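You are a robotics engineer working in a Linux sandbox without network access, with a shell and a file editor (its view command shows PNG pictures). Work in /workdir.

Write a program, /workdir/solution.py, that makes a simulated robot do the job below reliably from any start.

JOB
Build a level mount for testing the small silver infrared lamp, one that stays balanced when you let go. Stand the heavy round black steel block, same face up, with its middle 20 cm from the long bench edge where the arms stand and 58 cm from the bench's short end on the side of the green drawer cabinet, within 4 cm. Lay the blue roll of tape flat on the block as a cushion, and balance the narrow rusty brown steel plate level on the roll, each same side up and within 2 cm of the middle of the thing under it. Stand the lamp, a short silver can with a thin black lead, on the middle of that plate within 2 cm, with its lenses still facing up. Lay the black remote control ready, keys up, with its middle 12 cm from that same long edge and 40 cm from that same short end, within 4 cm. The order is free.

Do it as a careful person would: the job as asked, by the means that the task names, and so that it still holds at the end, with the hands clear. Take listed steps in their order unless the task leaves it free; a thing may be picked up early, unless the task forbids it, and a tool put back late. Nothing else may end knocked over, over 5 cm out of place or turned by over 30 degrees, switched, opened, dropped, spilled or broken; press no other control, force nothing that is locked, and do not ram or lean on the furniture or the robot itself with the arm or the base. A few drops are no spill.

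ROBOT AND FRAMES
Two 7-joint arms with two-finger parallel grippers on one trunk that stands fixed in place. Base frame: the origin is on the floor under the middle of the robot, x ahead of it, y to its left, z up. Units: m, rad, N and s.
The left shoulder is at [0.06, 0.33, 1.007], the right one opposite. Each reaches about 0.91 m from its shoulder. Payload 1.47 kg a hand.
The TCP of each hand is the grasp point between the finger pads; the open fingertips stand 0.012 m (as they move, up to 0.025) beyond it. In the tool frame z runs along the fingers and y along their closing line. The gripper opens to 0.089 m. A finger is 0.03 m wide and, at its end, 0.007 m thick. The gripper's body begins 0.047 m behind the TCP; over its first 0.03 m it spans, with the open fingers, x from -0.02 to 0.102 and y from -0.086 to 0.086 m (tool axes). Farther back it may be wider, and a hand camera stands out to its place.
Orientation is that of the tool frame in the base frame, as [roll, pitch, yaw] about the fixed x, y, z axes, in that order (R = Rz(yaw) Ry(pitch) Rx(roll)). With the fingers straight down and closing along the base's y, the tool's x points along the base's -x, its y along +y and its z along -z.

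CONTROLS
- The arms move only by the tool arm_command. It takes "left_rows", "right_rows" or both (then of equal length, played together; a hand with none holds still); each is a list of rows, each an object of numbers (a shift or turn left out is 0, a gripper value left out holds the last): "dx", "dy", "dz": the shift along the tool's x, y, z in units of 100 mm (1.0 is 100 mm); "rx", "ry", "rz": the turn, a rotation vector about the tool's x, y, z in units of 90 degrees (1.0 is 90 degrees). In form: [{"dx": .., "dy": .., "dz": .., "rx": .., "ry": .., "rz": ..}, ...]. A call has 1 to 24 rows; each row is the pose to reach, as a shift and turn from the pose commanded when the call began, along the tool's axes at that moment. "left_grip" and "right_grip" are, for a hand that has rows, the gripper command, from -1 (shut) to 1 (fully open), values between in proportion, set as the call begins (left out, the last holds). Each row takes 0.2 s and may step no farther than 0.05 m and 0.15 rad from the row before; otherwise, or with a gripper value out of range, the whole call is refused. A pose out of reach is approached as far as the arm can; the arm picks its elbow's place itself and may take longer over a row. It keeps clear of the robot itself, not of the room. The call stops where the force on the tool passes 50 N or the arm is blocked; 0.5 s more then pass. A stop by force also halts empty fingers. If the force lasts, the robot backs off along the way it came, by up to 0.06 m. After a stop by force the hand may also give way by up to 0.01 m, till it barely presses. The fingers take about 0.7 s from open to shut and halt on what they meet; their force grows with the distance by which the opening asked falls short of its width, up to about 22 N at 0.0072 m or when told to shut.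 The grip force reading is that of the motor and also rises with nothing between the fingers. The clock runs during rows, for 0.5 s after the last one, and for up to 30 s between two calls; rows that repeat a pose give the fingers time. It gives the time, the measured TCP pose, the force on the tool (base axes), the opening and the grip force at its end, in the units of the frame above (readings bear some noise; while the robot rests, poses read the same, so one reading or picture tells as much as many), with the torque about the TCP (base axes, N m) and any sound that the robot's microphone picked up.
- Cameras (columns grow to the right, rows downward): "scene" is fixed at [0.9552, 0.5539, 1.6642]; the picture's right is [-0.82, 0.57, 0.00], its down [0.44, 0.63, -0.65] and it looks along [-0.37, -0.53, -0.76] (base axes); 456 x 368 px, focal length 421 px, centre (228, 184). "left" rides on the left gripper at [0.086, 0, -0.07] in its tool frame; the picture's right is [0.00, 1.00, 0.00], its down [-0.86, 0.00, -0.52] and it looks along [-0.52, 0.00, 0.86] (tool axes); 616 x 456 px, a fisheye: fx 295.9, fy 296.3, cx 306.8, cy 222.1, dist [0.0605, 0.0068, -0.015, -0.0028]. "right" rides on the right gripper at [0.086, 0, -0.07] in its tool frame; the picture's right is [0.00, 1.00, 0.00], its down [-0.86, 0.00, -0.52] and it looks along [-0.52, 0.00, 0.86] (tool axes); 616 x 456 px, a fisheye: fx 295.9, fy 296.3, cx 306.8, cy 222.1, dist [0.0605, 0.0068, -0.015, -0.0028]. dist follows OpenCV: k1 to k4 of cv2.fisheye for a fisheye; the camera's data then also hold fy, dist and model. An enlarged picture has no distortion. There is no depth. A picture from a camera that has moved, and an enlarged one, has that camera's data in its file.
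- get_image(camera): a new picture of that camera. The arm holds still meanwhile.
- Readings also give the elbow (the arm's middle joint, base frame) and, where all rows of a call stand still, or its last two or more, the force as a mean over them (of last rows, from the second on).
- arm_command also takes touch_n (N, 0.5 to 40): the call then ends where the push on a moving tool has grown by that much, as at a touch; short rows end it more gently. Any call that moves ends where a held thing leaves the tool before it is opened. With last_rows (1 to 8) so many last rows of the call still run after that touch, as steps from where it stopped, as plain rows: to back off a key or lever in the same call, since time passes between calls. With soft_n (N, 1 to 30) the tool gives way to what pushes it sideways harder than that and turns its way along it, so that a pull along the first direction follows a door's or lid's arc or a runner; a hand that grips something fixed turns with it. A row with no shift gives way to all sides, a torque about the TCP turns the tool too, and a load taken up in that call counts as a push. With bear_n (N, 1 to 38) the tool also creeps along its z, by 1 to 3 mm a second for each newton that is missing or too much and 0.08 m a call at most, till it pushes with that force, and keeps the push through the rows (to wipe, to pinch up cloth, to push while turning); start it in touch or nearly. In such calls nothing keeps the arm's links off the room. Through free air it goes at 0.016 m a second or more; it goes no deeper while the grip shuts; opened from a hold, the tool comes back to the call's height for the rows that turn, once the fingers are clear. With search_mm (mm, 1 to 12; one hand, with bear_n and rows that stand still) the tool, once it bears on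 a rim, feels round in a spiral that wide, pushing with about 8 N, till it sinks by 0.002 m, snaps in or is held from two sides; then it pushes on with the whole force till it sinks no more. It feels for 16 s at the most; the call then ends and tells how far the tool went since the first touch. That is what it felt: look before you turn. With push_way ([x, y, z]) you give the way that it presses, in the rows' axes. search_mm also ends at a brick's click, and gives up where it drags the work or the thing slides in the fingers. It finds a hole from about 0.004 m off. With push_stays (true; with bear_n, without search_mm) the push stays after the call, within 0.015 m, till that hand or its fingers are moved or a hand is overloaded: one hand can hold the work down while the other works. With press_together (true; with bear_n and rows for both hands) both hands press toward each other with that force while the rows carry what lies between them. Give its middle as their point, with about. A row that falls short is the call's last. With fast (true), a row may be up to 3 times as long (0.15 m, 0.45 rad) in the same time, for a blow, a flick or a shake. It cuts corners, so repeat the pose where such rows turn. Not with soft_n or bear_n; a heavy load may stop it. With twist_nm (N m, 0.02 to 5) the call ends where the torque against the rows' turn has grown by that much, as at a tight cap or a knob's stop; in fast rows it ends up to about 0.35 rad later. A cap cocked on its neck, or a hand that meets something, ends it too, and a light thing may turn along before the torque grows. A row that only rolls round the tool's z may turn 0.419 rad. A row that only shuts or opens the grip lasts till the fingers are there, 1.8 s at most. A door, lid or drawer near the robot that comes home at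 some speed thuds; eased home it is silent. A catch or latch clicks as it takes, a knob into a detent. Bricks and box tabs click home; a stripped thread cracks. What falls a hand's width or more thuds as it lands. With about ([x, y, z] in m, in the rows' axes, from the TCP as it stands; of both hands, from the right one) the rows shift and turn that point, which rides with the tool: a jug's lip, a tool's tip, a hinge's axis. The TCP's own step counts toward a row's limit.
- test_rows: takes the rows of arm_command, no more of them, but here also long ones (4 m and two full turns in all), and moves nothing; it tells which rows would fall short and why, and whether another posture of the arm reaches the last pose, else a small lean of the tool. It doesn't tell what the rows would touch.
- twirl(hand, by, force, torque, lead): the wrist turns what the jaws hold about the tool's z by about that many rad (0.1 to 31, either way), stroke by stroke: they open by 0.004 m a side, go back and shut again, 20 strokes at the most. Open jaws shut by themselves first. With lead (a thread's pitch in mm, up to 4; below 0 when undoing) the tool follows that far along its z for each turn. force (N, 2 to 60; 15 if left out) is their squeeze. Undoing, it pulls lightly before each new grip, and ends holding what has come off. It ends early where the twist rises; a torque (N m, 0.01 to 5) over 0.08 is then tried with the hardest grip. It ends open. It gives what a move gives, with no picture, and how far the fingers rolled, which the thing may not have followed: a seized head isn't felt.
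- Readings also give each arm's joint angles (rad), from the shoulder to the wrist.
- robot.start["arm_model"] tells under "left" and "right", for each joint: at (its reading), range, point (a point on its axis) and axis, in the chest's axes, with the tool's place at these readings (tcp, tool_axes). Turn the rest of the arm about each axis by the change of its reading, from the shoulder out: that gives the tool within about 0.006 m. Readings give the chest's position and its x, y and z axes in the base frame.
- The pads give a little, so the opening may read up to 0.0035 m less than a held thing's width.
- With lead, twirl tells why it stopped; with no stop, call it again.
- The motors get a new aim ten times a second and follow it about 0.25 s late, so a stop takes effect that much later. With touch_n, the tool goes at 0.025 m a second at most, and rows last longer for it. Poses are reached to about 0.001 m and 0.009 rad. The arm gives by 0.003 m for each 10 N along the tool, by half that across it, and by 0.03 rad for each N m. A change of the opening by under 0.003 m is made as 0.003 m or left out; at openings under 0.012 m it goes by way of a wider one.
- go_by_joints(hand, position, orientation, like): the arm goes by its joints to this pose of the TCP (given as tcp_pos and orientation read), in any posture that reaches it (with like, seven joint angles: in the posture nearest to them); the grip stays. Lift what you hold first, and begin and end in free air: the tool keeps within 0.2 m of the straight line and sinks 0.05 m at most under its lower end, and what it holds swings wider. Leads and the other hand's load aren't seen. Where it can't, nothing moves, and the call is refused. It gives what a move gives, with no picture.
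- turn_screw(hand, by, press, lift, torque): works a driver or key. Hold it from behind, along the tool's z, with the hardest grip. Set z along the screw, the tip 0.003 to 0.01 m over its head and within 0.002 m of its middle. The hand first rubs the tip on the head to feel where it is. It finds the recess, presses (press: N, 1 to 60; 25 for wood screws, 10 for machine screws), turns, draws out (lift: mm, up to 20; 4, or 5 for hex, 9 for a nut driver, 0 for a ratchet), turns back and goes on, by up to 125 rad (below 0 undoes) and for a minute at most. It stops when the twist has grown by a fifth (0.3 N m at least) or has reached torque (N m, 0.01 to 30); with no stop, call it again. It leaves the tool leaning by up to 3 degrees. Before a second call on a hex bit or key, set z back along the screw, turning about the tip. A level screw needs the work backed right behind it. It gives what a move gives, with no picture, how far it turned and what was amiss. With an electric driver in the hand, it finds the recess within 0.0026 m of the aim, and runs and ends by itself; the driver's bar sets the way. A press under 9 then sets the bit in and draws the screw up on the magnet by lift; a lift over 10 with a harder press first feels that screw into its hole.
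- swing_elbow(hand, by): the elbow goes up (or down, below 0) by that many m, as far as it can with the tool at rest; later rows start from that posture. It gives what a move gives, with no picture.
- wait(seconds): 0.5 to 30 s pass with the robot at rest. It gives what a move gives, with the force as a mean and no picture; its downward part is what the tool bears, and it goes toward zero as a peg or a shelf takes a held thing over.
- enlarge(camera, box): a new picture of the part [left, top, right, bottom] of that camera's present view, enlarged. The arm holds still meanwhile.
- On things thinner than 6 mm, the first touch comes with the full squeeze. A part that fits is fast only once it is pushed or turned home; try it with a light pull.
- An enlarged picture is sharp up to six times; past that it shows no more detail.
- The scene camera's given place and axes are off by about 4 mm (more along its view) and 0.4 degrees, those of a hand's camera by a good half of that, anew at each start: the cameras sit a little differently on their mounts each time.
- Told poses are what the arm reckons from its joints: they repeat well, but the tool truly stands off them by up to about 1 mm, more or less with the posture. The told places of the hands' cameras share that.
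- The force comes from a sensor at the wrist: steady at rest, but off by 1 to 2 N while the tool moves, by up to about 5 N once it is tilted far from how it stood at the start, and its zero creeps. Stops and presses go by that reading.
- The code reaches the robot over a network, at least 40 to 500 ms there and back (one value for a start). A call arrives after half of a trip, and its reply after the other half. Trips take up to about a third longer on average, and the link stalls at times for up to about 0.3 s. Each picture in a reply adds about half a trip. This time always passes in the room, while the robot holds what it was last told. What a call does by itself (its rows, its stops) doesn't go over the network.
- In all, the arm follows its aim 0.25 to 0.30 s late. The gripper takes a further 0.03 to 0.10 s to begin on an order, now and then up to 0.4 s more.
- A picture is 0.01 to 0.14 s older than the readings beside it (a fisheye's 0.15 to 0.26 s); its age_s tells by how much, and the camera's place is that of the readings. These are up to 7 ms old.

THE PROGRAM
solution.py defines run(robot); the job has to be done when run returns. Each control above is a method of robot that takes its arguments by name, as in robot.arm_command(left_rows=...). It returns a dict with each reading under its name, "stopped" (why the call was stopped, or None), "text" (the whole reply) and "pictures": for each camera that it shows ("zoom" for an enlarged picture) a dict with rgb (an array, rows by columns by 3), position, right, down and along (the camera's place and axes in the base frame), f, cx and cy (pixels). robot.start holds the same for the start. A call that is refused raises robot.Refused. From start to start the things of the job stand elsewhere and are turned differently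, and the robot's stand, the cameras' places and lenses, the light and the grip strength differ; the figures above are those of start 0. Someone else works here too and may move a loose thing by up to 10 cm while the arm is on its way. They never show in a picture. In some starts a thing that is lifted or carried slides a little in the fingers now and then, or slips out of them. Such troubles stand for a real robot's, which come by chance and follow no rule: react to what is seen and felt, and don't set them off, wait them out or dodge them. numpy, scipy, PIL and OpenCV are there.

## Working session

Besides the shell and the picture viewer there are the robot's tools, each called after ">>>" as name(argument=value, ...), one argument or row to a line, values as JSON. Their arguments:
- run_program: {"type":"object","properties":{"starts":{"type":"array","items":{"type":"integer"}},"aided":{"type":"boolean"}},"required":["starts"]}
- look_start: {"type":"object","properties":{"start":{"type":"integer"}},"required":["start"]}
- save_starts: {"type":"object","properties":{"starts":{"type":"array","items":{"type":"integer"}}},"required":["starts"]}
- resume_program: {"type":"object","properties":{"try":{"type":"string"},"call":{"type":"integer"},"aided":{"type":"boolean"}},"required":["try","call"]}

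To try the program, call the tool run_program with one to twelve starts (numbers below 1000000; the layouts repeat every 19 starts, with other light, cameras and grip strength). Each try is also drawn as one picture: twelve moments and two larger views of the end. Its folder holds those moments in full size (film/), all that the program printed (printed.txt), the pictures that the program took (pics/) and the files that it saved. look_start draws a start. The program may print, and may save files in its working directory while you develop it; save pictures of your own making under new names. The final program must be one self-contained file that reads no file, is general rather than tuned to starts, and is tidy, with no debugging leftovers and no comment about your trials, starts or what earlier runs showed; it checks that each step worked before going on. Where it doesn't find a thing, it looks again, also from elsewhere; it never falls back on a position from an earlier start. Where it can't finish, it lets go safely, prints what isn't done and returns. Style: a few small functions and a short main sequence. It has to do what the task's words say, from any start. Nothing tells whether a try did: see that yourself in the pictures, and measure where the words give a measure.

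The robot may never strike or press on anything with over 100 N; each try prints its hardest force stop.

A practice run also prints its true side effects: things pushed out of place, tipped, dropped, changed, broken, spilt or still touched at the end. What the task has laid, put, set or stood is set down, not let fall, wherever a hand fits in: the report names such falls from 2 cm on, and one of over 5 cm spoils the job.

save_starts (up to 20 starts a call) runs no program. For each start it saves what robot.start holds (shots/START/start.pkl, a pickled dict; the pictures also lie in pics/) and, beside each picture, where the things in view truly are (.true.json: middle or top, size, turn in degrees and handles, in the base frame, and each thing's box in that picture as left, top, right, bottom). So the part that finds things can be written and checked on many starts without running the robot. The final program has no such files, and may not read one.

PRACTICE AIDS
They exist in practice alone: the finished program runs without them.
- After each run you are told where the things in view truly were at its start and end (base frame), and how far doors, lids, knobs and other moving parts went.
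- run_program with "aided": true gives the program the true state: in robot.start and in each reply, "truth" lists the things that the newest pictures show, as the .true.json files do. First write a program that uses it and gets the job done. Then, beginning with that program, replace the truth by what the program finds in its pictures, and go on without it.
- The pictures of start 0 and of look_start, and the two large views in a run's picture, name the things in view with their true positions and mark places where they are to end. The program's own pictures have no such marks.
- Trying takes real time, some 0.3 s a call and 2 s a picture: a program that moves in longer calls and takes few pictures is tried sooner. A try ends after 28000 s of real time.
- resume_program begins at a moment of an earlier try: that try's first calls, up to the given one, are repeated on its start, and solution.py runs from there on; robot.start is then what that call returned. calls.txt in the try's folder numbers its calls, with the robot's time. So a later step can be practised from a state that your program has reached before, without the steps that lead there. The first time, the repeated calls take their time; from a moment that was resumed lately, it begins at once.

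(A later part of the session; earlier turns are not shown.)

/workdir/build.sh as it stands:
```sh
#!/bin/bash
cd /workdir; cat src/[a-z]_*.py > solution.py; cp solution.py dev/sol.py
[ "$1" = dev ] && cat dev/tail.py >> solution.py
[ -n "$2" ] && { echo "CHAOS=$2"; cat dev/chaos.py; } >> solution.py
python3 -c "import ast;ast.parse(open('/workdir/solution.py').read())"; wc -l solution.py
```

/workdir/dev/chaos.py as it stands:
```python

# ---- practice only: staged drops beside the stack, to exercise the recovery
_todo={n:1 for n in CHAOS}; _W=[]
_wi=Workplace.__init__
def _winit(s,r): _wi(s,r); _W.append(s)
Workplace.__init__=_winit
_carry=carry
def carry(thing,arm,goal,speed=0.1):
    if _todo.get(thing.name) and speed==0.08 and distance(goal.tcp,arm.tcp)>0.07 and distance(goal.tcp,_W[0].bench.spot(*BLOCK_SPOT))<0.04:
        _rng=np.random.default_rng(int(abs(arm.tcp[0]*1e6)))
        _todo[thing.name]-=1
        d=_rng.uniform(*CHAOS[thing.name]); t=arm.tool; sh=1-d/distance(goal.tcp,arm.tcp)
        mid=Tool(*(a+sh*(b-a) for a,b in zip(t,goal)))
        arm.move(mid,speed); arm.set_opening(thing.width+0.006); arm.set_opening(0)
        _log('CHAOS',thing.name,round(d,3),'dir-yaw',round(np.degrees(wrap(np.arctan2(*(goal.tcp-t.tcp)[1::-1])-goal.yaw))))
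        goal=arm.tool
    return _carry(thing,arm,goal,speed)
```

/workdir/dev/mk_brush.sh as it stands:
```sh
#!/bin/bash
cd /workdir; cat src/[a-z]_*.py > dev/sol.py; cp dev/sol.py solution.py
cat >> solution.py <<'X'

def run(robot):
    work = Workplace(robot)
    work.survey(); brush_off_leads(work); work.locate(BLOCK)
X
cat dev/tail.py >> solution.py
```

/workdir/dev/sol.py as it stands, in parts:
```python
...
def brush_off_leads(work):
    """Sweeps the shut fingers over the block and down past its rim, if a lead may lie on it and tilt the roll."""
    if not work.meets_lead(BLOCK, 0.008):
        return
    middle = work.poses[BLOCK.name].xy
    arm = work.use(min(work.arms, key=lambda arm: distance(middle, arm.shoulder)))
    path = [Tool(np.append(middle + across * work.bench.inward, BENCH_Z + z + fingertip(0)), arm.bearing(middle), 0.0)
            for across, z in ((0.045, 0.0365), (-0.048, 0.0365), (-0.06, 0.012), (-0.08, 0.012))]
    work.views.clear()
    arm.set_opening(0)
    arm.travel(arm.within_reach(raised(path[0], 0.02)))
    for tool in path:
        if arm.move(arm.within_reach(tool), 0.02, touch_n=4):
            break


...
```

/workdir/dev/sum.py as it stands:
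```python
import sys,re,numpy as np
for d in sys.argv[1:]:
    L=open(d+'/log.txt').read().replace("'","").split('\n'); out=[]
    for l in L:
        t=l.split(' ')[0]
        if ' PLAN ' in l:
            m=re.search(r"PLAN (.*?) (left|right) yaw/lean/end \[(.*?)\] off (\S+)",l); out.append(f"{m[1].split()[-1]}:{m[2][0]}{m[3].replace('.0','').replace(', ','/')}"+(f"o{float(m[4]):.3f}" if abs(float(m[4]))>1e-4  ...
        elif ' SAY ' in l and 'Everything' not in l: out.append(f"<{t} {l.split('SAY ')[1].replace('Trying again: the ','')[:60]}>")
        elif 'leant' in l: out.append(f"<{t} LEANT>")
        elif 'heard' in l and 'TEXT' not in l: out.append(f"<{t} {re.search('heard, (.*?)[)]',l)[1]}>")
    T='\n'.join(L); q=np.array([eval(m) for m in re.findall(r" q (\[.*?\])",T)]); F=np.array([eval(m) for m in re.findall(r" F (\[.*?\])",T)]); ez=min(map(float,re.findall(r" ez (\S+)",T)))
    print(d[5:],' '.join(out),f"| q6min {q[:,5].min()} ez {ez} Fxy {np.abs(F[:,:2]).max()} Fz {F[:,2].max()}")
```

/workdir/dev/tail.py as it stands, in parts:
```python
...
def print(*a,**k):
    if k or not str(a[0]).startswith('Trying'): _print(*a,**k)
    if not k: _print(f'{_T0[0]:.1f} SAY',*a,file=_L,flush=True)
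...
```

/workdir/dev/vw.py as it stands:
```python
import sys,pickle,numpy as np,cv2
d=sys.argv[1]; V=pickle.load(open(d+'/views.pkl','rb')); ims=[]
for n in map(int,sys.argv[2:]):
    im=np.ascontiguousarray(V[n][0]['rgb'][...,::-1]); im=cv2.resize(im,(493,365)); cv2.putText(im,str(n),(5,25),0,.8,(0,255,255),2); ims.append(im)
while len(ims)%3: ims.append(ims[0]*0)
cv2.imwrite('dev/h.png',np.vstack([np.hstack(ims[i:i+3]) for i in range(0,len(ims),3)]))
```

>>> run_program(
  starts=[80,99,49,52],
)

```text
start 80: the program ran to its end; ended at 360 s after 203 calls; force stops 0; side effects: none; picture: runs/033_start80/film.png
truly, at the start (base frame, m): round steel block middle [0.721, -0.172, 0.88], turned 161.0 degrees; test area top [0.56, -0.13, 0.86], turned -90.0 degrees; insulating tape middle [0.888, -0.07, 0.872], turned -154.0 degrees; rusty steel plate middle [0.525, -0.254, 0.863], turned -90.0 degrees; infrared lamp middle [0.668, 0.227, 0.895], turned -90.0 degrees; remote control middle [0.62, 0.088, 0.866], turned -177.0 degrees; camera stand middle [0.498, 0.194, 0.893], turned to -0.0 degrees (shut 0.0, open 70.0); pink power jack middle [0.436, 0.201, 0.866], turned -169.0 degrees; camera B2 video jack middle [0.437, 0.215, 0.867], turned 180.0 degrees; black power lead middle [0.464, 0.206, 0.869]; black video lead middle [0.464, 0.212, 0.868]; extension jack middle [0.486, 0.093, 0.866], turned 173.0 degrees; wing nut middle [0.525, 0.189, 0.873], turned to -0.0 degrees (shut 0.0, open 90.0); bullet camera middle [0.539, 0.235, 0.892], turned -104.0 degrees; extension plug middle [0.531, 0.065, 0.865], turned -14.0 degrees; black extension lead middle [0.547, 0.138, 0.863]
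truly, at the end (base frame, m): round steel block middle [0.629, -0.016, 0.877], turned 158.0 degrees; test area top [0.56, -0.13, 0.86], turned -90.0 degrees; insulating tape middle [0.63, -0.018, 0.903], turned -140.0 degrees; rusty steel plate middle [0.63, -0.02, 0.916], turned -131.0 degrees; infrared lamp middle [0.63, -0.013, 0.953], turned -86.0 degrees; remote control middle [0.547, -0.197, 0.866], turned -140.0 degrees; small hook middle [0.459, 0.576, 0.886], turned -90.0 degrees; thin black lead middle [0.478, 0.579, 0.889]; marker pen middle [0.478, -0.46, 0.869], turned -87.0 degrees; white terminal plug middle [0.516, 0.494, 0.889], turned 123.0 degrees; big hank's outer power plug middle [0.52, 0.477, 0.887], turned 91.0 degrees; big hank's power jack middle [0.501, 0.557, 0.887], turned -36.0 degrees; thin white lead middle [0.505, 0.544, 0.883]; camera B1 video jack middle [0.49, 0.416, 0.867], turned 67.0 degrees; red power jack middle [0.497, 0.428, 0.867], turned 142.0 degrees; big hank's outer white video plug middle [0.537, 0.494, 0.89], turned 75.0 degrees
truly, parts that move: camera stand turns from 0 (shut) to 70 (open) degrees: -0 at the start, -0 to 4.6 on the way, 4.6 at the end; wing nut turns from 0 (shut) to 90 (open) degrees: -0 at the start, -0 to -0 on the way, -0 at the end; recorder switch turns from -12 (shut) to 12 (open) degrees: -12 at the start, -12 to -12 on the way, -12 at the end; erase button slides from 0 (shut) to 2 (open) mm: -0 at the start, -0 to -0 on the way, -0 at the end; snapshot button slides from 0 (shut) to 2 (open) mm: -0 at the start, -0 to -0 on the way, -0 at the end; wing nut turns from 0 (shut) to 90 (open) degrees: 0 at the start, 0 to 0 on the way, 0 at the end; wing nut turns from 0 (shut) to 90 (open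) degrees: -0 at the start, -0 to -0 on the way, -0 at the end; blue down key slides from 0 (shut) to 1 (open) mm: -0 at the start, -0 to -0 on the way, -0 at the end
Everything is in place.
tilts []

start 99: the program ran to its end; ended at 299 s after 165 calls; force stops 0; side effects: none; picture: runs/033_start99/film.png
truly, at the start (base frame, m): round steel block middle [0.721, -0.172, 0.88], turned 161.0 degrees; test area top [0.56, -0.13, 0.86], turned -90.0 degrees; insulating tape middle [0.888, -0.07, 0.872], turned -154.0 degrees; rusty steel plate middle [0.525, -0.254, 0.863], turned -90.0 degrees; infrared lamp middle [0.668, 0.227, 0.895], turned -90.0 degrees; remote control middle [0.62, 0.088, 0.866], turned -177.0 degrees; camera stand middle [0.498, 0.194, 0.893], turned to -0.0 degrees (shut 0.0, open 70.0); pink power jack middle [0.436, 0.201, 0.866], turned -169.0 degrees; camera B2 video jack middle [0.437, 0.215, 0.867], turned 180.0 degrees; black power lead middle [0.464, 0.206, 0.869]; extension jack middle [0.486, 0.093, 0.866], turned 173.0 degrees; black video lead middle [0.464, 0.212, 0.868]; wing nut middle [0.525, 0.189, 0.873], turned to -0.0 degrees (shut 0.0, open 90.0); bullet camera middle [0.539, 0.235, 0.892], turned -104.0 degrees; extension plug middle [0.531, 0.065, 0.865], turned -14.0 degrees; black extension lead middle [0.547, 0.138, 0.863]
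truly, at the end (base frame, m): round steel block middle [0.627, -0.022, 0.877], turned 161.0 degrees; test area top [0.56, -0.13, 0.86], turned -90.0 degrees; insulating tape middle [0.627, -0.021, 0.903], turned -144.0 degrees; rusty steel plate middle [0.625, -0.02, 0.916], turned -132.0 degrees; infrared lamp middle [0.626, -0.017, 0.953], turned -89.0 degrees; remote control middle [0.554, -0.203, 0.866], turned -140.0 degrees; small hook middle [0.459, 0.576, 0.886], turned -90.0 degrees; thin black lead middle [0.478, 0.579, 0.889]; marker pen middle [0.478, -0.46, 0.869], turned -87.0 degrees; white terminal plug middle [0.516, 0.494, 0.889], turned 123.0 degrees; big hank's outer power plug middle [0.52, 0.477, 0.887], turned 91.0 degrees; big hank's power jack middle [0.501, 0.557, 0.887], turned -36.0 degrees; thin white lead middle [0.505, 0.544, 0.883]; camera B1 video jack middle [0.49, 0.416, 0.867], turned 67.0 degrees; red power jack middle [0.497, 0.428, 0.867], turned 142.0 degrees; big hank's outer white video plug middle [0.537, 0.494, 0.89], turned 75.0 degrees
truly, parts that move: camera stand turns from 0 (shut) to 70 (open) degrees: -0 at the start, -0 to 4.6 on the way, 4.6 at the end; wing nut turns from 0 (shut) to 90 (open) degrees: -0 at the start, -0 to -0 on the way, 0 at the end; recorder switch turns from -12 (shut) to 12 (open) degrees: -12 at the start, -12 to -12 on the way, -12 at the end; erase button slides from 0 (shut) to 2 (open) mm: -0 at the start, -0 to -0 on the way, -0 at the end; snapshot button slides from 0 (shut) to 2 (open) mm: -0 at the start, -0 to -0 on the way, -0 at the end; wing nut turns from 0 (shut) to 90 (open) degrees: -0 at the start, -0 to -0 on the way, -0 at the end; blue down key slides from 0 (shut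) to 1 (open) mm: -0 at the start, -0 to -0 on the way, -0 at the end; wing nut turns from 0 (shut) to 90 (open) degrees: 0 at the start, 0 to 0 on the way, 0 at the end
Everything is in place.
tilts []

start 49: the program ran to its end; ended at 343 s after 206 calls; force stops 0; side effects: none; picture: runs/033_start49/film.png
truly, at the start (base frame, m): round steel block middle [0.83, -0.165, 0.877], turned -24.0 degrees; test area top [0.56, -0.13, 0.86], turned -90.0 degrees; insulating tape middle [0.714, -0.144, 0.873], turned -114.0 degrees; rusty steel plate middle [0.474, -0.133, 0.863], turned -90.0 degrees; infrared lamp middle [0.668, 0.227, 0.895], turned -90.0 degrees; remote control middle [0.747, 0.162, 0.866], turned -90.0 degrees; camera stand middle [0.498, 0.194, 0.893], turned to -0.0 degrees (shut 0.0, open 70.0); pink power jack middle [0.436, 0.201, 0.866], turned -169.0 degrees; extension jack middle [0.486, 0.093, 0.866], turned 173.0 degrees; camera B2 video jack middle [0.437, 0.215, 0.867], turned 180.0 degrees; black power lead middle [0.464, 0.206, 0.869]; black video lead middle [0.464, 0.212, 0.868]; wing nut middle [0.525, 0.189, 0.873], turned to -0.0 degrees (shut 0.0, open 90.0); extension plug middle [0.531, 0.065, 0.865], turned -14.0 degrees; black extension lead middle [0.547, 0.138, 0.863]; bullet camera middle [0.539, 0.235, 0.892], turned -104.0 degrees
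truly, at the end (base frame, m): round steel block middle [0.613, -0.017, 0.877], turned -24.0 degrees; test area top [0.56, -0.13, 0.86], turned -90.0 degrees; insulating tape middle [0.614, -0.019, 0.903], turned -93.0 degrees; rusty steel plate middle [0.613, -0.019, 0.916], turned -142.0 degrees; infrared lamp middle [0.612, -0.016, 0.953], turned -90.0 degrees; remote control middle [0.546, -0.2, 0.866], turned -130.0 degrees; small hook middle [0.459, 0.576, 0.886], turned -90.0 degrees; marker pen middle [0.478, -0.46, 0.869], turned -87.0 degrees; white terminal plug middle [0.516, 0.494, 0.889], turned 123.0 degrees; big hank's outer power plug middle [0.52, 0.477, 0.887], turned 91.0 degrees; big hank's power jack middle [0.501, 0.557, 0.887], turned -36.0 degrees; thin white lead middle [0.505, 0.544, 0.883]; camera B1 video jack middle [0.49, 0.416, 0.867], turned 67.0 degrees; red power jack middle [0.497, 0.428, 0.867], turned 142.0 degrees; big hank's outer white video plug middle [0.537, 0.494, 0.89], turned 75.0 degrees; big hank's power jack middle [0.504, 0.567, 0.881], turned -21.0 degrees
truly, parts that move: camera stand turns from 0 (shut) to 70 (open) degrees: -0 at the start, -0 to 4.6 on the way, 4.6 at the end; wing nut turns from 0 (shut) to 90 (open) degrees: -0 at the start, -0 to -0 on the way, -0 at the end; recorder switch turns from -12 (shut) to 12 (open) degrees: -12 at the start, -12 to -12 on the way, -12 at the end; erase button slides from 0 (shut) to 2 (open) mm: -0 at the start, -0 to -0 on the way, -0 at the end; snapshot button slides from 0 (shut) to 2 (open) mm: -0 at the start, -0 to -0 on the way, -0 at the end; wing nut turns from 0 (shut) to 90 (open) degrees: -0 at the start, -0 to -0 on the way, -0 at the end; wing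 nut turns from 0 (shut) to 90 (open) degrees: 0 at the start, 0 to 0 on the way, 0 at the end; lamp bracket turns from 0 (shut) to 80 (open) degrees: 0 at the start, -0.6 to 0 on the way, -0.6 at the end
Everything is in place.
tilts []

start 52: the program ran to its end; ended at 318 s after 182 calls; force stops 0; side effects: none; picture: runs/033_start52/film.png
truly, at the start (base frame, m): round steel block middle [0.842, -0.134, 0.88], turned -64.0 degrees; test area top [0.56, -0.08, 0.86], turned -90.0 degrees; insulating tape middle [0.7, -0.088, 0.874], turned 161.0 degrees; rusty steel plate middle [0.478, -0.187, 0.863], turned -90.0 degrees; infrared lamp middle [0.668, 0.277, 0.895], turned -90.0 degrees; remote control middle [0.747, 0.212, 0.866], turned -90.0 degrees; camera stand middle [0.498, 0.244, 0.893], turned to -0.0 degrees (shut 0.0, open 70.0); extension jack middle [0.486, 0.143, 0.866], turned 173.0 degrees; pink power jack middle [0.436, 0.251, 0.866], turned -169.0 degrees; camera B2 video jack middle [0.437, 0.265, 0.867], turned 180.0 degrees; black power lead middle [0.464, 0.256, 0.869]; black video lead middle [0.464, 0.262, 0.868]; extension plug middle [0.531, 0.115, 0.865], turned -14.0 degrees; wing nut middle [0.525, 0.239, 0.873], turned to -0.0 degrees (shut 0.0, open 90.0); bullet camera middle [0.539, 0.285, 0.892], turned -104.0 degrees; coupler's grey jack middle [0.563, -0.35, 0.867], turned 90.0 degrees
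truly, at the end (base frame, m): round steel block middle [0.614, 0.027, 0.877], turned -65.0 degrees; test area top [0.56, -0.08, 0.86], turned -90.0 degrees; insulating tape middle [0.618, 0.031, 0.903], turned 126.0 degrees; rusty steel plate middle [0.618, 0.028, 0.916], turned -132.0 degrees; infrared lamp middle [0.619, 0.028, 0.953], turned -90.0 degrees; remote control middle [0.546, -0.151, 0.866], turned -121.0 degrees; camera B1 video jack middle [0.49, 0.466, 0.867], turned 67.0 degrees; marker pen middle [0.478, -0.41, 0.869], turned -87.0 degrees; white terminal plug middle [0.516, 0.544, 0.889], turned 123.0 degrees; red power jack middle [0.497, 0.478, 0.867], turned 142.0 degrees; big hank's outer power plug middle [0.52, 0.527, 0.887], turned 91.0 degrees; small hook middle [0.459, 0.626, 0.886], turned -90.0 degrees; camera stand middle [0.517, 0.369, 0.891], turned to 4.6 degrees (shut 0.0, open 70.0); big hank's outer white video plug middle [0.537, 0.544, 0.89], turned 75.0 degrees; thin white lead middle [0.505, 0.594, 0.883]; wing nut middle [0.546, 0.361, 0.91], turned to 0.0 degrees (shut 0.0, open 90.0)
truly, parts that move: camera stand turns from 0 (shut) to 70 (open) degrees: -0 at the start, -0 to 4.6 on the way, 4.6 at the end; wing nut turns from 0 (shut) to 90 (open) degrees: -0 at the start, -0 to -0 on the way, 0 at the end; recorder switch turns from -12 (shut) to 12 (open) degrees: -12 at the start, -12 to -12 on the way, -12 at the end; erase button slides from 0 (shut) to 2 (open) mm: -0 at the start, -0 to -0 on the way, -0 at the end; snapshot button slides from 0 (shut) to 2 (open) mm: -0 at the start, -0 to -0 on the way, -0 at the end; record button slides from 0 (shut) to 2 (open) mm: -0 at the start, -0 to -0 on the way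, -0 at the end; wing nut turns from 0 (shut) to 90 (open) degrees: -0 at the start, -0 to -0 on the way, -0 at the end; wing nut turns from 0 (shut) to 90 (open) degrees: 0 at the start, 0 to 0 on the way, 0 at the end
Everything is in place.
tilts []
```

```bash
cd /workdir && python3 dev/sum.py runs/033_*; for s in 80 99 49 52; do echo $s $(grep -c "grip': -1.0} .* w 0.0 " runs/033_start$s/log.txt) shut-empty; done; cat runs/033_start80/printed.txt
```

```text
033_start49 tape:r40/10/30 tape:r-30/0/-0 block:r20/35/20 tape:r20/0/20 plate:r81/0/40o-0.024 plate:r81/0/30o-0.024 plate:r29/0/30 control:l0/15/-40o-0.024 lamp:l-30/10/-30 | q6min 0.1 ez 1.17 Fxy 0.8 Fz 2.9
033_start52 tape:r70/25/30 tape:r20/0/20 block:r20/40/20 tape:l-30/0/-30 plate:r81/5/40o-0.012 control:l0/10/-30o-0.024 lamp:l-28/5/-27 | q6min 0.0 ez 1.16 Fxy 2.7 Fz 1.1
033_start80 tape:r0/50/10 tape:r20/0/20 block:r40/10/40 tape:r30/5/30 plate:r81/5/40 <199.8 steel plate slipped out of the fingers> plate:r70/5/40 control:l-88/15/-50 lamp:l-32/10/-32 | q6min -0.5 ez 1.08 Fxy 2.7 Fz 2.6
033_start99 tape:r0/50/10 block:r30/10/30 tape:r20/5/20 plate:r81/5/40 control:l-87/15/-50o-0.012 lamp:l-30/10/-30 | q6min -0.5 ez 1.07 Fxy 2.4 Fz 2.8
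80 1 shut-empty
99 0 shut-empty
49 0 shut-empty
52 0 shut-empty
Everything is in place.
tilts []
```

View /workdir/runs/033_start80/film.png

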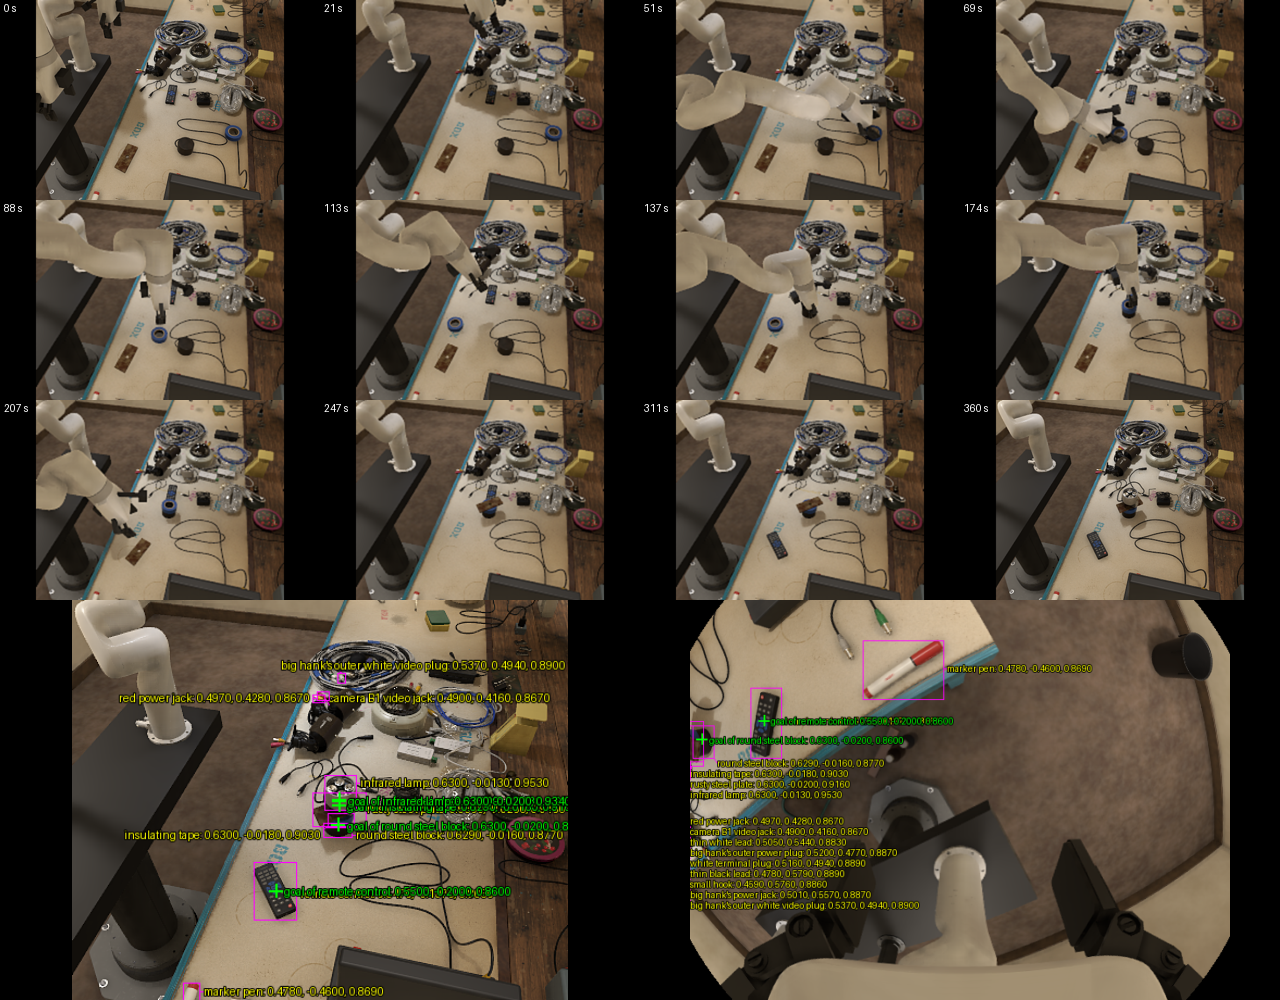

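```bash
cd /workdir && ./build.sh dev "{'steel plate':(0.032,0.06)}"
```

```text
1012 solution.py
```

>>> run_program(
  starts=[1,7,13],
  aided=true,
)

```text
start 1: the program ran to its end; ended at 316 s after 210 calls; force stops 0; side effects: none; picture: runs/034_start1/film.png
truly, at the start (base frame, m): round steel block middle [0.592, -0.536, 0.879], turned 48.0 degrees; test area top [0.375, -0.417, 0.86], turned -135.0 degrees; insulating tape middle [0.487, -0.565, 0.873], turned -83.0 degrees; rusty steel plate middle [0.405, -0.438, 0.863], turned -135.0 degrees; infrared lamp middle [0.703, -0.241, 0.895], turned -135.0 degrees; remote control middle [0.714, -0.343, 0.866], turned -135.0 degrees; test recorder plug middle [0.239, -0.85, 0.93], turned 135.0 degrees; video coupler lead middle [0.202, -0.676, 0.863]; coupler's green jack middle [0.136, -0.659, 0.867], turned -135.0 degrees; erase button middle [0.366, -0.684, 0.911], slid to -0.0 (shut 0.0, open 0.002); test recorder middle [0.382, -0.757, 0.962], turned 135.0 degrees; coupler's grey jack middle [0.186, -0.61, 0.867], turned 45.0 degrees; snapshot button middle [0.392, -0.71, 0.911], slid to -0.0 (shut 0.0, open 0.002); test recorder cord middle [0.269, -0.811, 0.871]; marker pen middle [0.084, -0.593, 0.869], turned -132.0 degrees; recorder switch middle [0.369, -0.642, 0.887], turned to -12.0 degrees (shut -12.0, open 12.0)
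truly, at the end (base frame, m): round steel block middle [0.503, -0.384, 0.877], turned 46.0 degrees; test area top [0.375, -0.417, 0.86], turned -135.0 degrees; insulating tape middle [0.509, -0.378, 0.903], turned -80.0 degrees; rusty steel plate middle [0.508, -0.376, 0.916], turned 177.0 degrees; infrared lamp middle [0.508, -0.374, 0.953], turned -135.0 degrees; remote control middle [0.317, -0.456, 0.866], turned -130.0 degrees; lamp bracket middle [0.508, -0.374, 0.928], turned to -0.5 degrees (shut 0.0, open 80.0); recorder switch middle [0.369, -0.642, 0.887], turned to -12.0 degrees (shut -12.0, open 12.0); erase button middle [0.366, -0.684, 0.911], slid to -0.0 (shut 0.0, open 0.002); snapshot button middle [0.392, -0.71, 0.911], slid to -0.0 (shut 0.0, open 0.002); coupler's grey jack middle [0.186, -0.61, 0.867], turned 45.0 degrees; record button middle [0.417, -0.735, 0.911], slid to -0.0 (shut 0.0, open 0.002); test recorder middle [0.382, -0.757, 0.962], turned 135.0 degrees; video coupler lead middle [0.202, -0.676, 0.863]; black video test lead middle [0.549, -0.605, 0.874]; coupler's green jack middle [0.136, -0.659, 0.867], turned -135.0 degrees
truly, parts that move: erase button slides from 0 (shut) to 2 (open) mm: -0 at the start, -0 to -0 on the way, -0 at the end; snapshot button slides from 0 (shut) to 2 (open) mm: -0 at the start, -0 to -0 on the way, -0 at the end; recorder switch turns from -12 (shut) to 12 (open) degrees: -12 at the start, -12 to -12 on the way, -12 at the end; record button slides from 0 (shut) to 2 (open) mm: -0 at the start, -0 to -0 on the way, -0 at the end; camera stand turns from 0 (shut) to 70 (open) degrees: -0 at the start, -0 to -0 on the way, -0 at the end; wing nut turns from 0 (shut) to 90 (open) degrees: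 -0 at the start, -0 to -0 on the way, 0 at the end; lamp bracket turns from 0 (shut) to 80 (open) degrees: 0 at the start, -0.5 to 0 on the way, -0.5 at the end; blue down key slides from 0 (shut) to 1 (open) mm: -0 at the start, -0 to -0 on the way, -0 at the end
Everything is in place.
tilts [0, 0, 0, 1, 0]

start 7: the program ran to its end; ended at 416 s after 245 calls; force stops 0; side effects: none; picture: runs/034_start7/film.png
truly, at the start (base frame, m): round steel block middle [0.738, -0.016, 0.879], turned 108.0 degrees; test area top [0.61, -0.03, 0.86], turned -90.0 degrees; insulating tape middle [0.863, -0.088, 0.872], turned 36.0 degrees; rusty steel plate middle [0.664, -0.096, 0.863], turned -90.0 degrees; infrared lamp middle [0.718, 0.327, 0.895], turned -90.0 degrees; remote control middle [0.797, 0.262, 0.866], turned -90.0 degrees; extension jack middle [0.536, 0.193, 0.866], turned 173.0 degrees; pink power jack middle [0.486, 0.301, 0.866], turned -169.0 degrees; camera stand middle [0.548, 0.294, 0.893], turned to -0.0 degrees (shut 0.0, open 70.0); camera B2 video jack middle [0.487, 0.315, 0.867], turned 180.0 degrees; extension plug middle [0.581, 0.165, 0.865], turned -14.0 degrees; wing nut middle [0.575, 0.289, 0.873], turned to -0.0 degrees (shut 0.0, open 90.0); black extension lead middle [0.597, 0.237, 0.863]; bullet camera middle [0.589, 0.335, 0.892], turned -104.0 degrees; marker pen middle [0.528, -0.36, 0.869], turned -87.0 degrees; coupler's grey jack middle [0.613, -0.3, 0.867], turned 90.0 degrees
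truly, at the end (base frame, m): round steel block middle [0.676, 0.08, 0.877], turned 111.0 degrees; test area top [0.61, -0.03, 0.86], turned -90.0 degrees; insulating tape middle [0.675, 0.084, 0.903], turned 141.0 degrees; rusty steel plate middle [0.672, 0.085, 0.916], turned -134.0 degrees; infrared lamp middle [0.673, 0.088, 0.953], turned -85.0 degrees; remote control middle [0.598, -0.101, 0.866], turned -120.0 degrees; camera stand middle [0.567, 0.419, 0.891], turned to 4.6 degrees (shut 0.0, open 70.0); camera B1 video jack middle [0.54, 0.515, 0.867], turned 67.0 degrees; camera B2 video jack middle [0.487, 0.315, 0.867], turned 180.0 degrees; red power jack middle [0.547, 0.528, 0.867], turned 142.0 degrees; wing nut middle [0.596, 0.411, 0.91], turned to 0.0 degrees (shut 0.0, open 90.0); marker pen middle [0.528, -0.36, 0.869], turned -87.0 degrees; pink power jack middle [0.486, 0.301, 0.866], turned -169.0 degrees; black video lead middle [0.574, 0.474, 0.872]; big hank's outer power plug middle [0.57, 0.577, 0.887], turned 91.0 degrees; white terminal plug middle [0.566, 0.594, 0.889], turned 123.0 degrees
truly, parts that move: camera stand turns from 0 (shut) to 70 (open) degrees: -0 at the start, -0 to 4.6 on the way, 4.6 at the end; wing nut turns from 0 (shut) to 90 (open) degrees: -0 at the start, -0 to -0 on the way, 0 at the end; recorder switch turns from -12 (shut) to 12 (open) degrees: -12 at the start, -12 to -12 on the way, -12 at the end; erase button slides from 0 (shut) to 2 (open) mm: -0 at the start, -0 to -0 on the way, -0 at the end; snapshot button slides from 0 (shut) to 2 (open) mm: -0 at the start, -0 to -0 on the way, -0 at the end; record button slides from 0 (shut) to 2 (open) mm: -0 at the start, -0 to -0 on the way, -0 at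 the end; wing nut turns from 0 (shut) to 90 (open) degrees: -0 at the start, -0 to -0 on the way, -0 at the end; wing nut turns from 0 (shut) to 90 (open) degrees: 0 at the start, 0 to 0 on the way, 0 at the end
Everything is in place.
tilts [0, 180, 0, 1, 0]

start 13: the program ran to its end; ended at 350 s after 206 calls; force stops 0; side effects: rusty plate tipped; picture: runs/034_start13/film.png
truly, at the start (base frame, m): round steel block middle [0.797, -0.02, 0.88], turned -66.0 degrees; test area top [0.51, -0.08, 0.86], turned -90.0 degrees; insulating tape middle [0.696, -0.102, 0.872], turned -105.0 degrees; rusty steel plate middle [0.488, -0.207, 0.863], turned -90.0 degrees; infrared lamp middle [0.618, 0.277, 0.895], turned -90.0 degrees; remote control middle [0.697, 0.212, 0.866], turned -90.0 degrees; camera stand middle [0.448, 0.244, 0.893], turned to -0.0 degrees (shut 0.0, open 70.0); extension jack middle [0.436, 0.143, 0.866], turned 173.0 degrees; pink power jack middle [0.386, 0.251, 0.866], turned -169.0 degrees; black power lead middle [0.414, 0.256, 0.869]; extension plug middle [0.481, 0.115, 0.865], turned -14.0 degrees; camera B2 video jack middle [0.387, 0.265, 0.867], turned 180.0 degrees; black video lead middle [0.414, 0.262, 0.868]; wing nut middle [0.475, 0.239, 0.873], turned to -0.0 degrees (shut 0.0, open 90.0); black extension lead middle [0.497, 0.188, 0.863]; bullet camera middle [0.489, 0.285, 0.892], turned -104.0 degrees
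truly, at the end (base frame, m): round steel block middle [0.576, 0.03, 0.877], turned -65.0 degrees; test area top [0.51, -0.08, 0.86], turned -90.0 degrees; insulating tape middle [0.58, 0.025, 0.903], turned -97.0 degrees; rusty steel plate middle [0.58, 0.021, 0.916], turned -157.0 degrees; infrared lamp middle [0.579, 0.025, 0.953], turned -85.0 degrees; remote control middle [0.497, -0.15, 0.866], turned -130.0 degrees; white terminal plug middle [0.466, 0.544, 0.889], turned 123.0 degrees; big hank's outer power plug middle [0.47, 0.527, 0.887], turned 91.0 degrees; camera B1 video jack middle [0.44, 0.466, 0.867], turned 67.0 degrees; marker pen middle [0.428, -0.41, 0.869], turned -87.0 degrees; red power jack middle [0.447, 0.478, 0.867], turned 142.0 degrees; camera stand middle [0.467, 0.369, 0.891], turned to 4.6 degrees (shut 0.0, open 70.0); wing nut middle [0.496, 0.362, 0.91], turned to 0.0 degrees (shut 0.0, open 90.0); big hank's outer white video plug middle [0.487, 0.544, 0.89], turned 75.0 degrees; thin white lead middle [0.506, 0.513, 0.892]; small hook middle [0.409, 0.626, 0.886], turned -90.0 degrees
truly, parts that move: camera stand turns from 0 (shut) to 70 (open) degrees: -0 at the start, -0 to 4.6 on the way, 4.6 at the end; wing nut turns from 0 (shut) to 90 (open) degrees: -0 at the start, -0 to -0 on the way, 0 at the end; recorder switch turns from -12 (shut) to 12 (open) degrees: -12 at the start, -12 to -12 on the way, -12 at the end; erase button slides from 0 (shut) to 2 (open) mm: -0 at the start, -0 to -0 on the way, -0 at the end; snapshot button slides from 0 (shut) to 2 (open) mm: -0 at the start, -0 to -0 on the way, -0 at the end; wing nut turns from 0 (shut) to 90 (open) degrees: -0 at the start, -0 to -0 on the way, -0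 at the end; wing nut turns from 0 (shut) to 90 (open) degrees: 0 at the start, 0 to 0 on the way, 0 at the end; lamp bracket turns from 0 (shut) to 80 (open) degrees: 0 at the start, -0.5 to 0 on the way, -0.5 at the end
Everything is in place.
tilts [0, 0, 180, 1, 0]
```

```bash
cd /workdir && python3 dev/sum.py runs/034_*; grep -h CHAOS runs/034_*/log.txt
```

```text
034_start1 tape:r-40/0/-40 block:r-20/0/-20 tape:r-20/0/-20 plate:r36/0/-0 <139.8 steel plate slipped out of the fingers> plate:r-5/0/-5o-0.048 plate:r-5/0/-10o-0.048 plate:r-11/0/-11 control:r-44/0/-40o-0.024 lamp:r15/0/14 <274.0 fingers didnt close on the sides of the infrared lamp> lamp:r-75/0/-76 | q6min 0.5 ez 1.14 Fxy 2.6 Fz 3.1
034_start13 tape:r0/10/10 block:r20/40/20 tape:r30/0/30 plate:r81/0/50 <152.4 steel plate is no longer where it was> plate:r75/0/50 <191.5 steel plate slipped out of the fingers> plate:r31/5/31 control:l1/0/-40o-0.024 lamp:l-30/0/-30 | q6min 0.0 ez 1.16 Fxy 2.4 Fz 4.1
034_start7 tape:r20/40/20 block:r30/25/30 tape:r20/25/20 plate:r81/25/40 <166.7 steel plate slipped out of the fingers> tape:l-20/5/-20 plate:r65/50/50o-0.036 plate:r65/50/40o-0.036 plate:r37/25/38 control:l-0/10/-30o-0.024 lamp:l-31/10/-30 | q6min -0.1 ez 1.12 Fxy 2.5 Fz 3.8
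139.0 CHAOS steel plate 0.034 dir-yaw 68
190.6 CHAOS steel plate 0.034 dir-yaw 68
165.8 CHAOS steel plate 0.035 dir-yaw 69
```

```bash
cd /workdir && for s in 7 13; do echo == $s; grep "CHAOS\|match.*\(tape\|plate\).*tilt" runs/034_start$s/log.txt | sed 's/r 0\.[0-9]* base//' | awk '{k=$4 $5 $NF; if(k!=p[$4 $5]) print; p[$4 $5]=k}' | cut -c1-150 | head -14; done
python3 - <<'X'
import glob,re
# where real slips happened
n=0
for d in sorted(glob.glob('/workdir/runs/0[0-3]*')):
    try: L=open(d+'/log.txt').read().split('\n')
    except: continue
    if any('CHAOS' in l for l in L): continue
    for i,l in enumerate(L):
        if 'SAY' in l and 'slipped' in l:
            j=max(k for k in range(i) if "grip': -1.0" in L[k]); 
            P=[re.search(r"\[([-\d.]+), ([-\d.]+), ([-\d.]+)\] F",x) for x in L[j:i]]; P=[tuple(map(float,p.groups())) for p in P if p]
            e=eval(re.search(r"end (\[[^\]]*\]) cpu",[x for x in L[:i] if ' PLAN ' in x][-1])[1])
            print(d[14:],l.split('the ')[1][:10],'calls',len(P)-1,'from start %.3f'%(((P[-1][0]-P[0][0])**2+(P[-1][1]-P[0][1])**2)**.5),'to end %.3f'%(((P[-1][0]-e[0])**2+(P[-1][1]-e[1])**2)**.5))
X
```

```text
== 7
21.0 match 6 roll of tape  0.86 score 0.77 ([0.867, -0.084], 0) ('err', [4.0, 4.0], 'z', 0.859, 'tilt', 5)
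21.0 match 6 steel plate  0.86 score 0.81 ([0.665, -0.091], 81) ('err', [1.0, 5.0], 'z', 0.86, 'tilt', 0)
71.2 match 12 roll of tape  0.86 score 0.81 ([0.625, -0.198], 0) ('err', [-0.0, 1.0], 'z', 0.86, 'tilt', 0)
165.8 CHAOS steel plate 0.035 dir-yaw 69
172.3 match 27 steel plate  0.86 score 0.7 ([0.719, 0.053], 65) ('err', [1.0, 4.0], 'z', 0.858, 'tilt', 8)
174.4 match 28 roll of tape  0.86 score 0.72 ([0.607, 0.138], 0) ('err', [-1.0, 3.0], 'z', 0.86, 'tilt', 180)
253.1 match 39 steel plate  0.86 score 0.82 ([0.642, -0.036], 38) ('err', [2.0, 2.0], 'z', 0.86, 'tilt', 0)
== 13
20.2 match 6 roll of tape  0.86 score 0.78 ([0.699, -0.101], 0) ('err', [3.0, 1.0], 'z', 0.859, 'tilt', 4)
20.2 match 6 steel plate  0.86 score 0.79 ([0.49, -0.205], 81) ('err', [2.0, 2.0], 'z', 0.86, 'tilt', 0)
66.5 match 12 roll of tape  0.86 score 0.82 ([0.595, -0.146], 0) ('err', [1.0, 0.0], 'z', 0.86, 'tilt', 0)
190.6 CHAOS steel plate 0.034 dir-yaw 68
198.0 match 32 steel plate  0.86 score 0.66 ([0.655, -0.015], 32) ('err', [2.0, -0.0], 'z', 0.864, 'tilt', 180)
016_start21 steel bloc calls 1 from start 0.001 to end 0.107
016_start31 steel plat calls 2 from start 0.040 to end 0.001
018_start21 steel plat calls 1 from start 0.001 to end 0.191
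018_start29 roll of ta calls 2 from start 0.088 to end 0.104
018_start31 steel plat calls 2 from start 0.134 to end 0.099
019_start19 steel bloc calls 1 from start 0.002 to end 0.167
019_start19 steel bloc calls 2 from start 0.022 to end 0.147
019_start19 steel plat calls 3 from start 0.200 to end 0.058
019_start26 roll of ta calls 1 from start 0.000 to end 0.287
019_start26 roll of ta calls 1 from start 0.001 to end 0.287
019_start26 roll of ta calls 2 from start 0.132 to end 0.157
019_start26 remote con calls 3 from start 0.397 to end 0.039
019_start31 roll of ta calls 2 from start 0.182 to end 0.099
021_start32 steel plat calls 2 from start 0.158 to end 0.124
021_start42 steel plat calls 2 from start 0.128 to end 0.139
021_start42 steel plat calls 1 from start 0.001 to end 0.172
021_start42 remote con calls 1 from start 0.001 to end 0.046
023_start32 steel bloc calls 2 from start 0.157 to end 0.062
023_start42 roll of ta calls 1 from start 0.001 to end 0.269
033_start80 steel plat calls 2 from start 0.083 to end 0.182
```

```bash
cd /workdir && sed -i 's/(-0.06, 0.012), (-0.08, 0.012))/(-0.06, 0.017), (-0.08, 0.017))/' src/g_job.py && dev/mk_brush.sh && awk 'length>120' dev/sol.py; python3 -m pyflakes dev/sol.py 2>&1 | head; grep -n "open(\|truth\|import " dev/sol.py; grep -n "#" dev/sol.py | cut -c1-150
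```

```text
python3.13: No module named pyflakes
6:from collections import namedtuple
7:from itertools import product
9:import cv2
10:import numpy as np
11:from scipy.spatial import KDTree
12:from scipy.spatial.transform import Rotation
506:def wide_open(thing):
512:    hand = np.vstack(hand_parts(wide_open(thing)))
515:        sweep = np.arange(thing.width / 2, wide_open(thing) / 2 + 0.014, 0.004)
689:    arm.set_opening(wide_open(thing))
704:            arm.set_opening(wide_open(thing))
733:    arm.set_opening(wide_open(thing))
14:BENCH_Z = 0.86            # height of the bench top
15:TRIM = 0.017              # width of the teal strip along the bench's long edge
16:BLOCK_SPOT = (0.20, 0.58)     # from the long edge, from the short end
18:TRAVEL_Z = BENCH_Z + 0.15    # the TCP height at which an empty hand clears the things on the bench
19:OPEN = 0.089              # widest opening of the gripper
20:CAMERA = np.array([0.086, 0.0, -0.07])    # the hand camera in the tool frame
23:Pose = namedtuple("Pose", "xy yaw base")   # a thing's middle, long axis and the height of its foot
54:# ---------------------------------------------------------------- the things
68:# length, width, height: its size; the width is what the fingers span
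69:# period:  the turn after which it looks the same (0 for a round thing)
70:# walls, marks: outline points of its silhouette, and of what is seen on its top face
71:# tone:    weights of lightness and blueness under which it stands out at those points
72:# colour, patch: a test of lightness and blueness, and the ring (radii, share) that has to pass it
73:# sure:    the fit that counts as having found it
74:# tips:    how high above its foot the fingertips take it
93:# ---------------------------------------------------------------- seeing
244:# ---------------------------------------------------------------- the arms
246:Tool = namedtuple("Tool", "tcp yaw lean")   # the fingers close level; the camera is on the side of yaw
405:            self.set_opening(0)      # empty fingers take a moment to meet
441:# ---------------------------------------------------------------- planning a grip
444:CELL = 0.002      # the spacing of the maps of the bench
514:    if thing is TAPE:      # a lead that the shutting fingertips brush would toss the light roll
547:# ---------------------------------------------------------------- keeping track of the things
575:        self.poses = {}      # where each thing was last seen
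576:        self.views = {}      # the view from above of each thing seen since anything was last touched
673:# ---------------------------------------------------------------- moving a thing
678:    for base in (pose.base, pose.base + 0.007):      # it may lie on a lead
701:    for opening in (thing.width - 0.007, 0):      # a thing that tips between the fingers isn't forced over
778:    if end.base > BENCH_Z and abs(grip.offset) > 0.02:      # held by its end it may droop
818:# ---------------------------------------------------------------- the job
934:        for thing in ORDER + [REMOTE]:      # the remote is looked at once more at the end
```

>>> resume_program(
  try="023_start23",
  call=56,
  aided=true,
)

```text
start 23: the program ran to its end; ended at 164 s after 26 calls; force stops 0; side effects: test video lead was pushed out of place; picture: runs/035_start23/film.png
truly, at the start (base frame, m): round steel block middle [0.721, -0.172, 0.88], turned 161.0 degrees; test area top [0.56, -0.13, 0.86], turned -90.0 degrees; insulating tape middle [0.888, -0.07, 0.872], turned -154.0 degrees; rusty steel plate middle [0.525, -0.254, 0.863], turned -90.0 degrees; infrared lamp middle [0.668, 0.227, 0.895], turned -90.0 degrees; remote control middle [0.62, 0.088, 0.866], turned -177.0 degrees; extension jack middle [0.486, 0.093, 0.866], turned 173.0 degrees; camera stand middle [0.498, 0.194, 0.893], turned to -0.0 degrees (shut 0.0, open 70.0); pink power jack middle [0.436, 0.201, 0.866], turned -169.0 degrees; extension plug middle [0.531, 0.065, 0.865], turned -14.0 degrees; camera B2 video jack middle [0.437, 0.215, 0.867], turned 180.0 degrees; black power lead middle [0.464, 0.206, 0.869]; black video lead middle [0.464, 0.212, 0.868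]; wing nut middle [0.525, 0.189, 0.873], turned to -0.0 degrees (shut 0.0, open 90.0); black extension lead middle [0.547, 0.138, 0.863]; bullet camera middle [0.539, 0.235, 0.892], turned -104.0 degrees
truly, at the end (base frame, m): round steel block middle [0.628, -0.019, 0.877], turned 162.0 degrees; test area top [0.56, -0.13, 0.86], turned -90.0 degrees; insulating tape middle [0.622, -0.14, 0.869], turned -144.0 degrees; rusty steel plate middle [0.525, -0.254, 0.863], turned -90.0 degrees; infrared lamp middle [0.668, 0.227, 0.895], turned -90.0 degrees; remote control middle [0.62, 0.088, 0.866], turned -177.0 degrees; blue up key middle [0.621, 0.077, 0.873], slid to -0.0 (shut 0.0, open 0.001); blue right key middle [0.61, 0.087, 0.873], slid to -0.0 (shut 0.0, open 0.001); blue enter key middle [0.62, 0.087, 0.873], slid to -0.0 (shut 0.0, open 0.001); extension plug middle [0.531, 0.065, 0.865], turned -14.0 degrees; blue left key middle [0.63, 0.088, 0.873], slid to -0.0 (shut 0.0, open 0.001); blue down key middle [0.62, 0.098, 0.873], slid to -0.0 (shut 0.0, open 0.001); fast key middle [0.608, 0.11, 0.873], slid to -0.0 (shut 0.0, open 0.001); slow key middle [0.619, 0.111, 0.873], slid to -0.0 (shut 0.0, open 0.001); play key middle [0.63, 0.111, 0.873], slid to -0.0 (shut 0.0, open 0.001); info key middle [0.608, 0.118, 0.873], slid to -0.0 (shut 0.0, open 0.001)
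truly, parts that move: camera stand turns from 0 (shut) to 70 (open) degrees: -0 at the start, -0 to -0 on the way, -0 at the end; wing nut turns from 0 (shut) to 90 (open) degrees: -0 at the start, -0 to -0 on the way, -0 at the end; all channels key slides from 0 (shut) to 1 (open) mm: -0 at the start, -0 to -0 on the way, -0 at the end; red power key slides from 0 (shut) to 1 (open) mm: -0 at the start, -0 to -0 on the way, -0 at the end; channel three key slides from 0 (shut) to 1 (open) mm: -0 at the start, -0 to -0 on the way, -0 at the end; channel two key slides from 0 (shut) to 1 (open) mm: -0 at the start, -0 to -0 on the way, -0 at the end; channel one key slides from 0 (shut) to 1 (open) mm: -0 at the start, -0 to -0 on the way, -0 at the end; channel six key slides from 0 (shut) to 1 (open) mm: -0 at the start, -0 to -0 on the way, -0 at the end
tilts [0, 0, 0, 0, 0]
```

```bash
cd /workdir && python3 dev/vw.py runs/035_start23 8 9; ./build.sh
```

```text
940 solution.py
```

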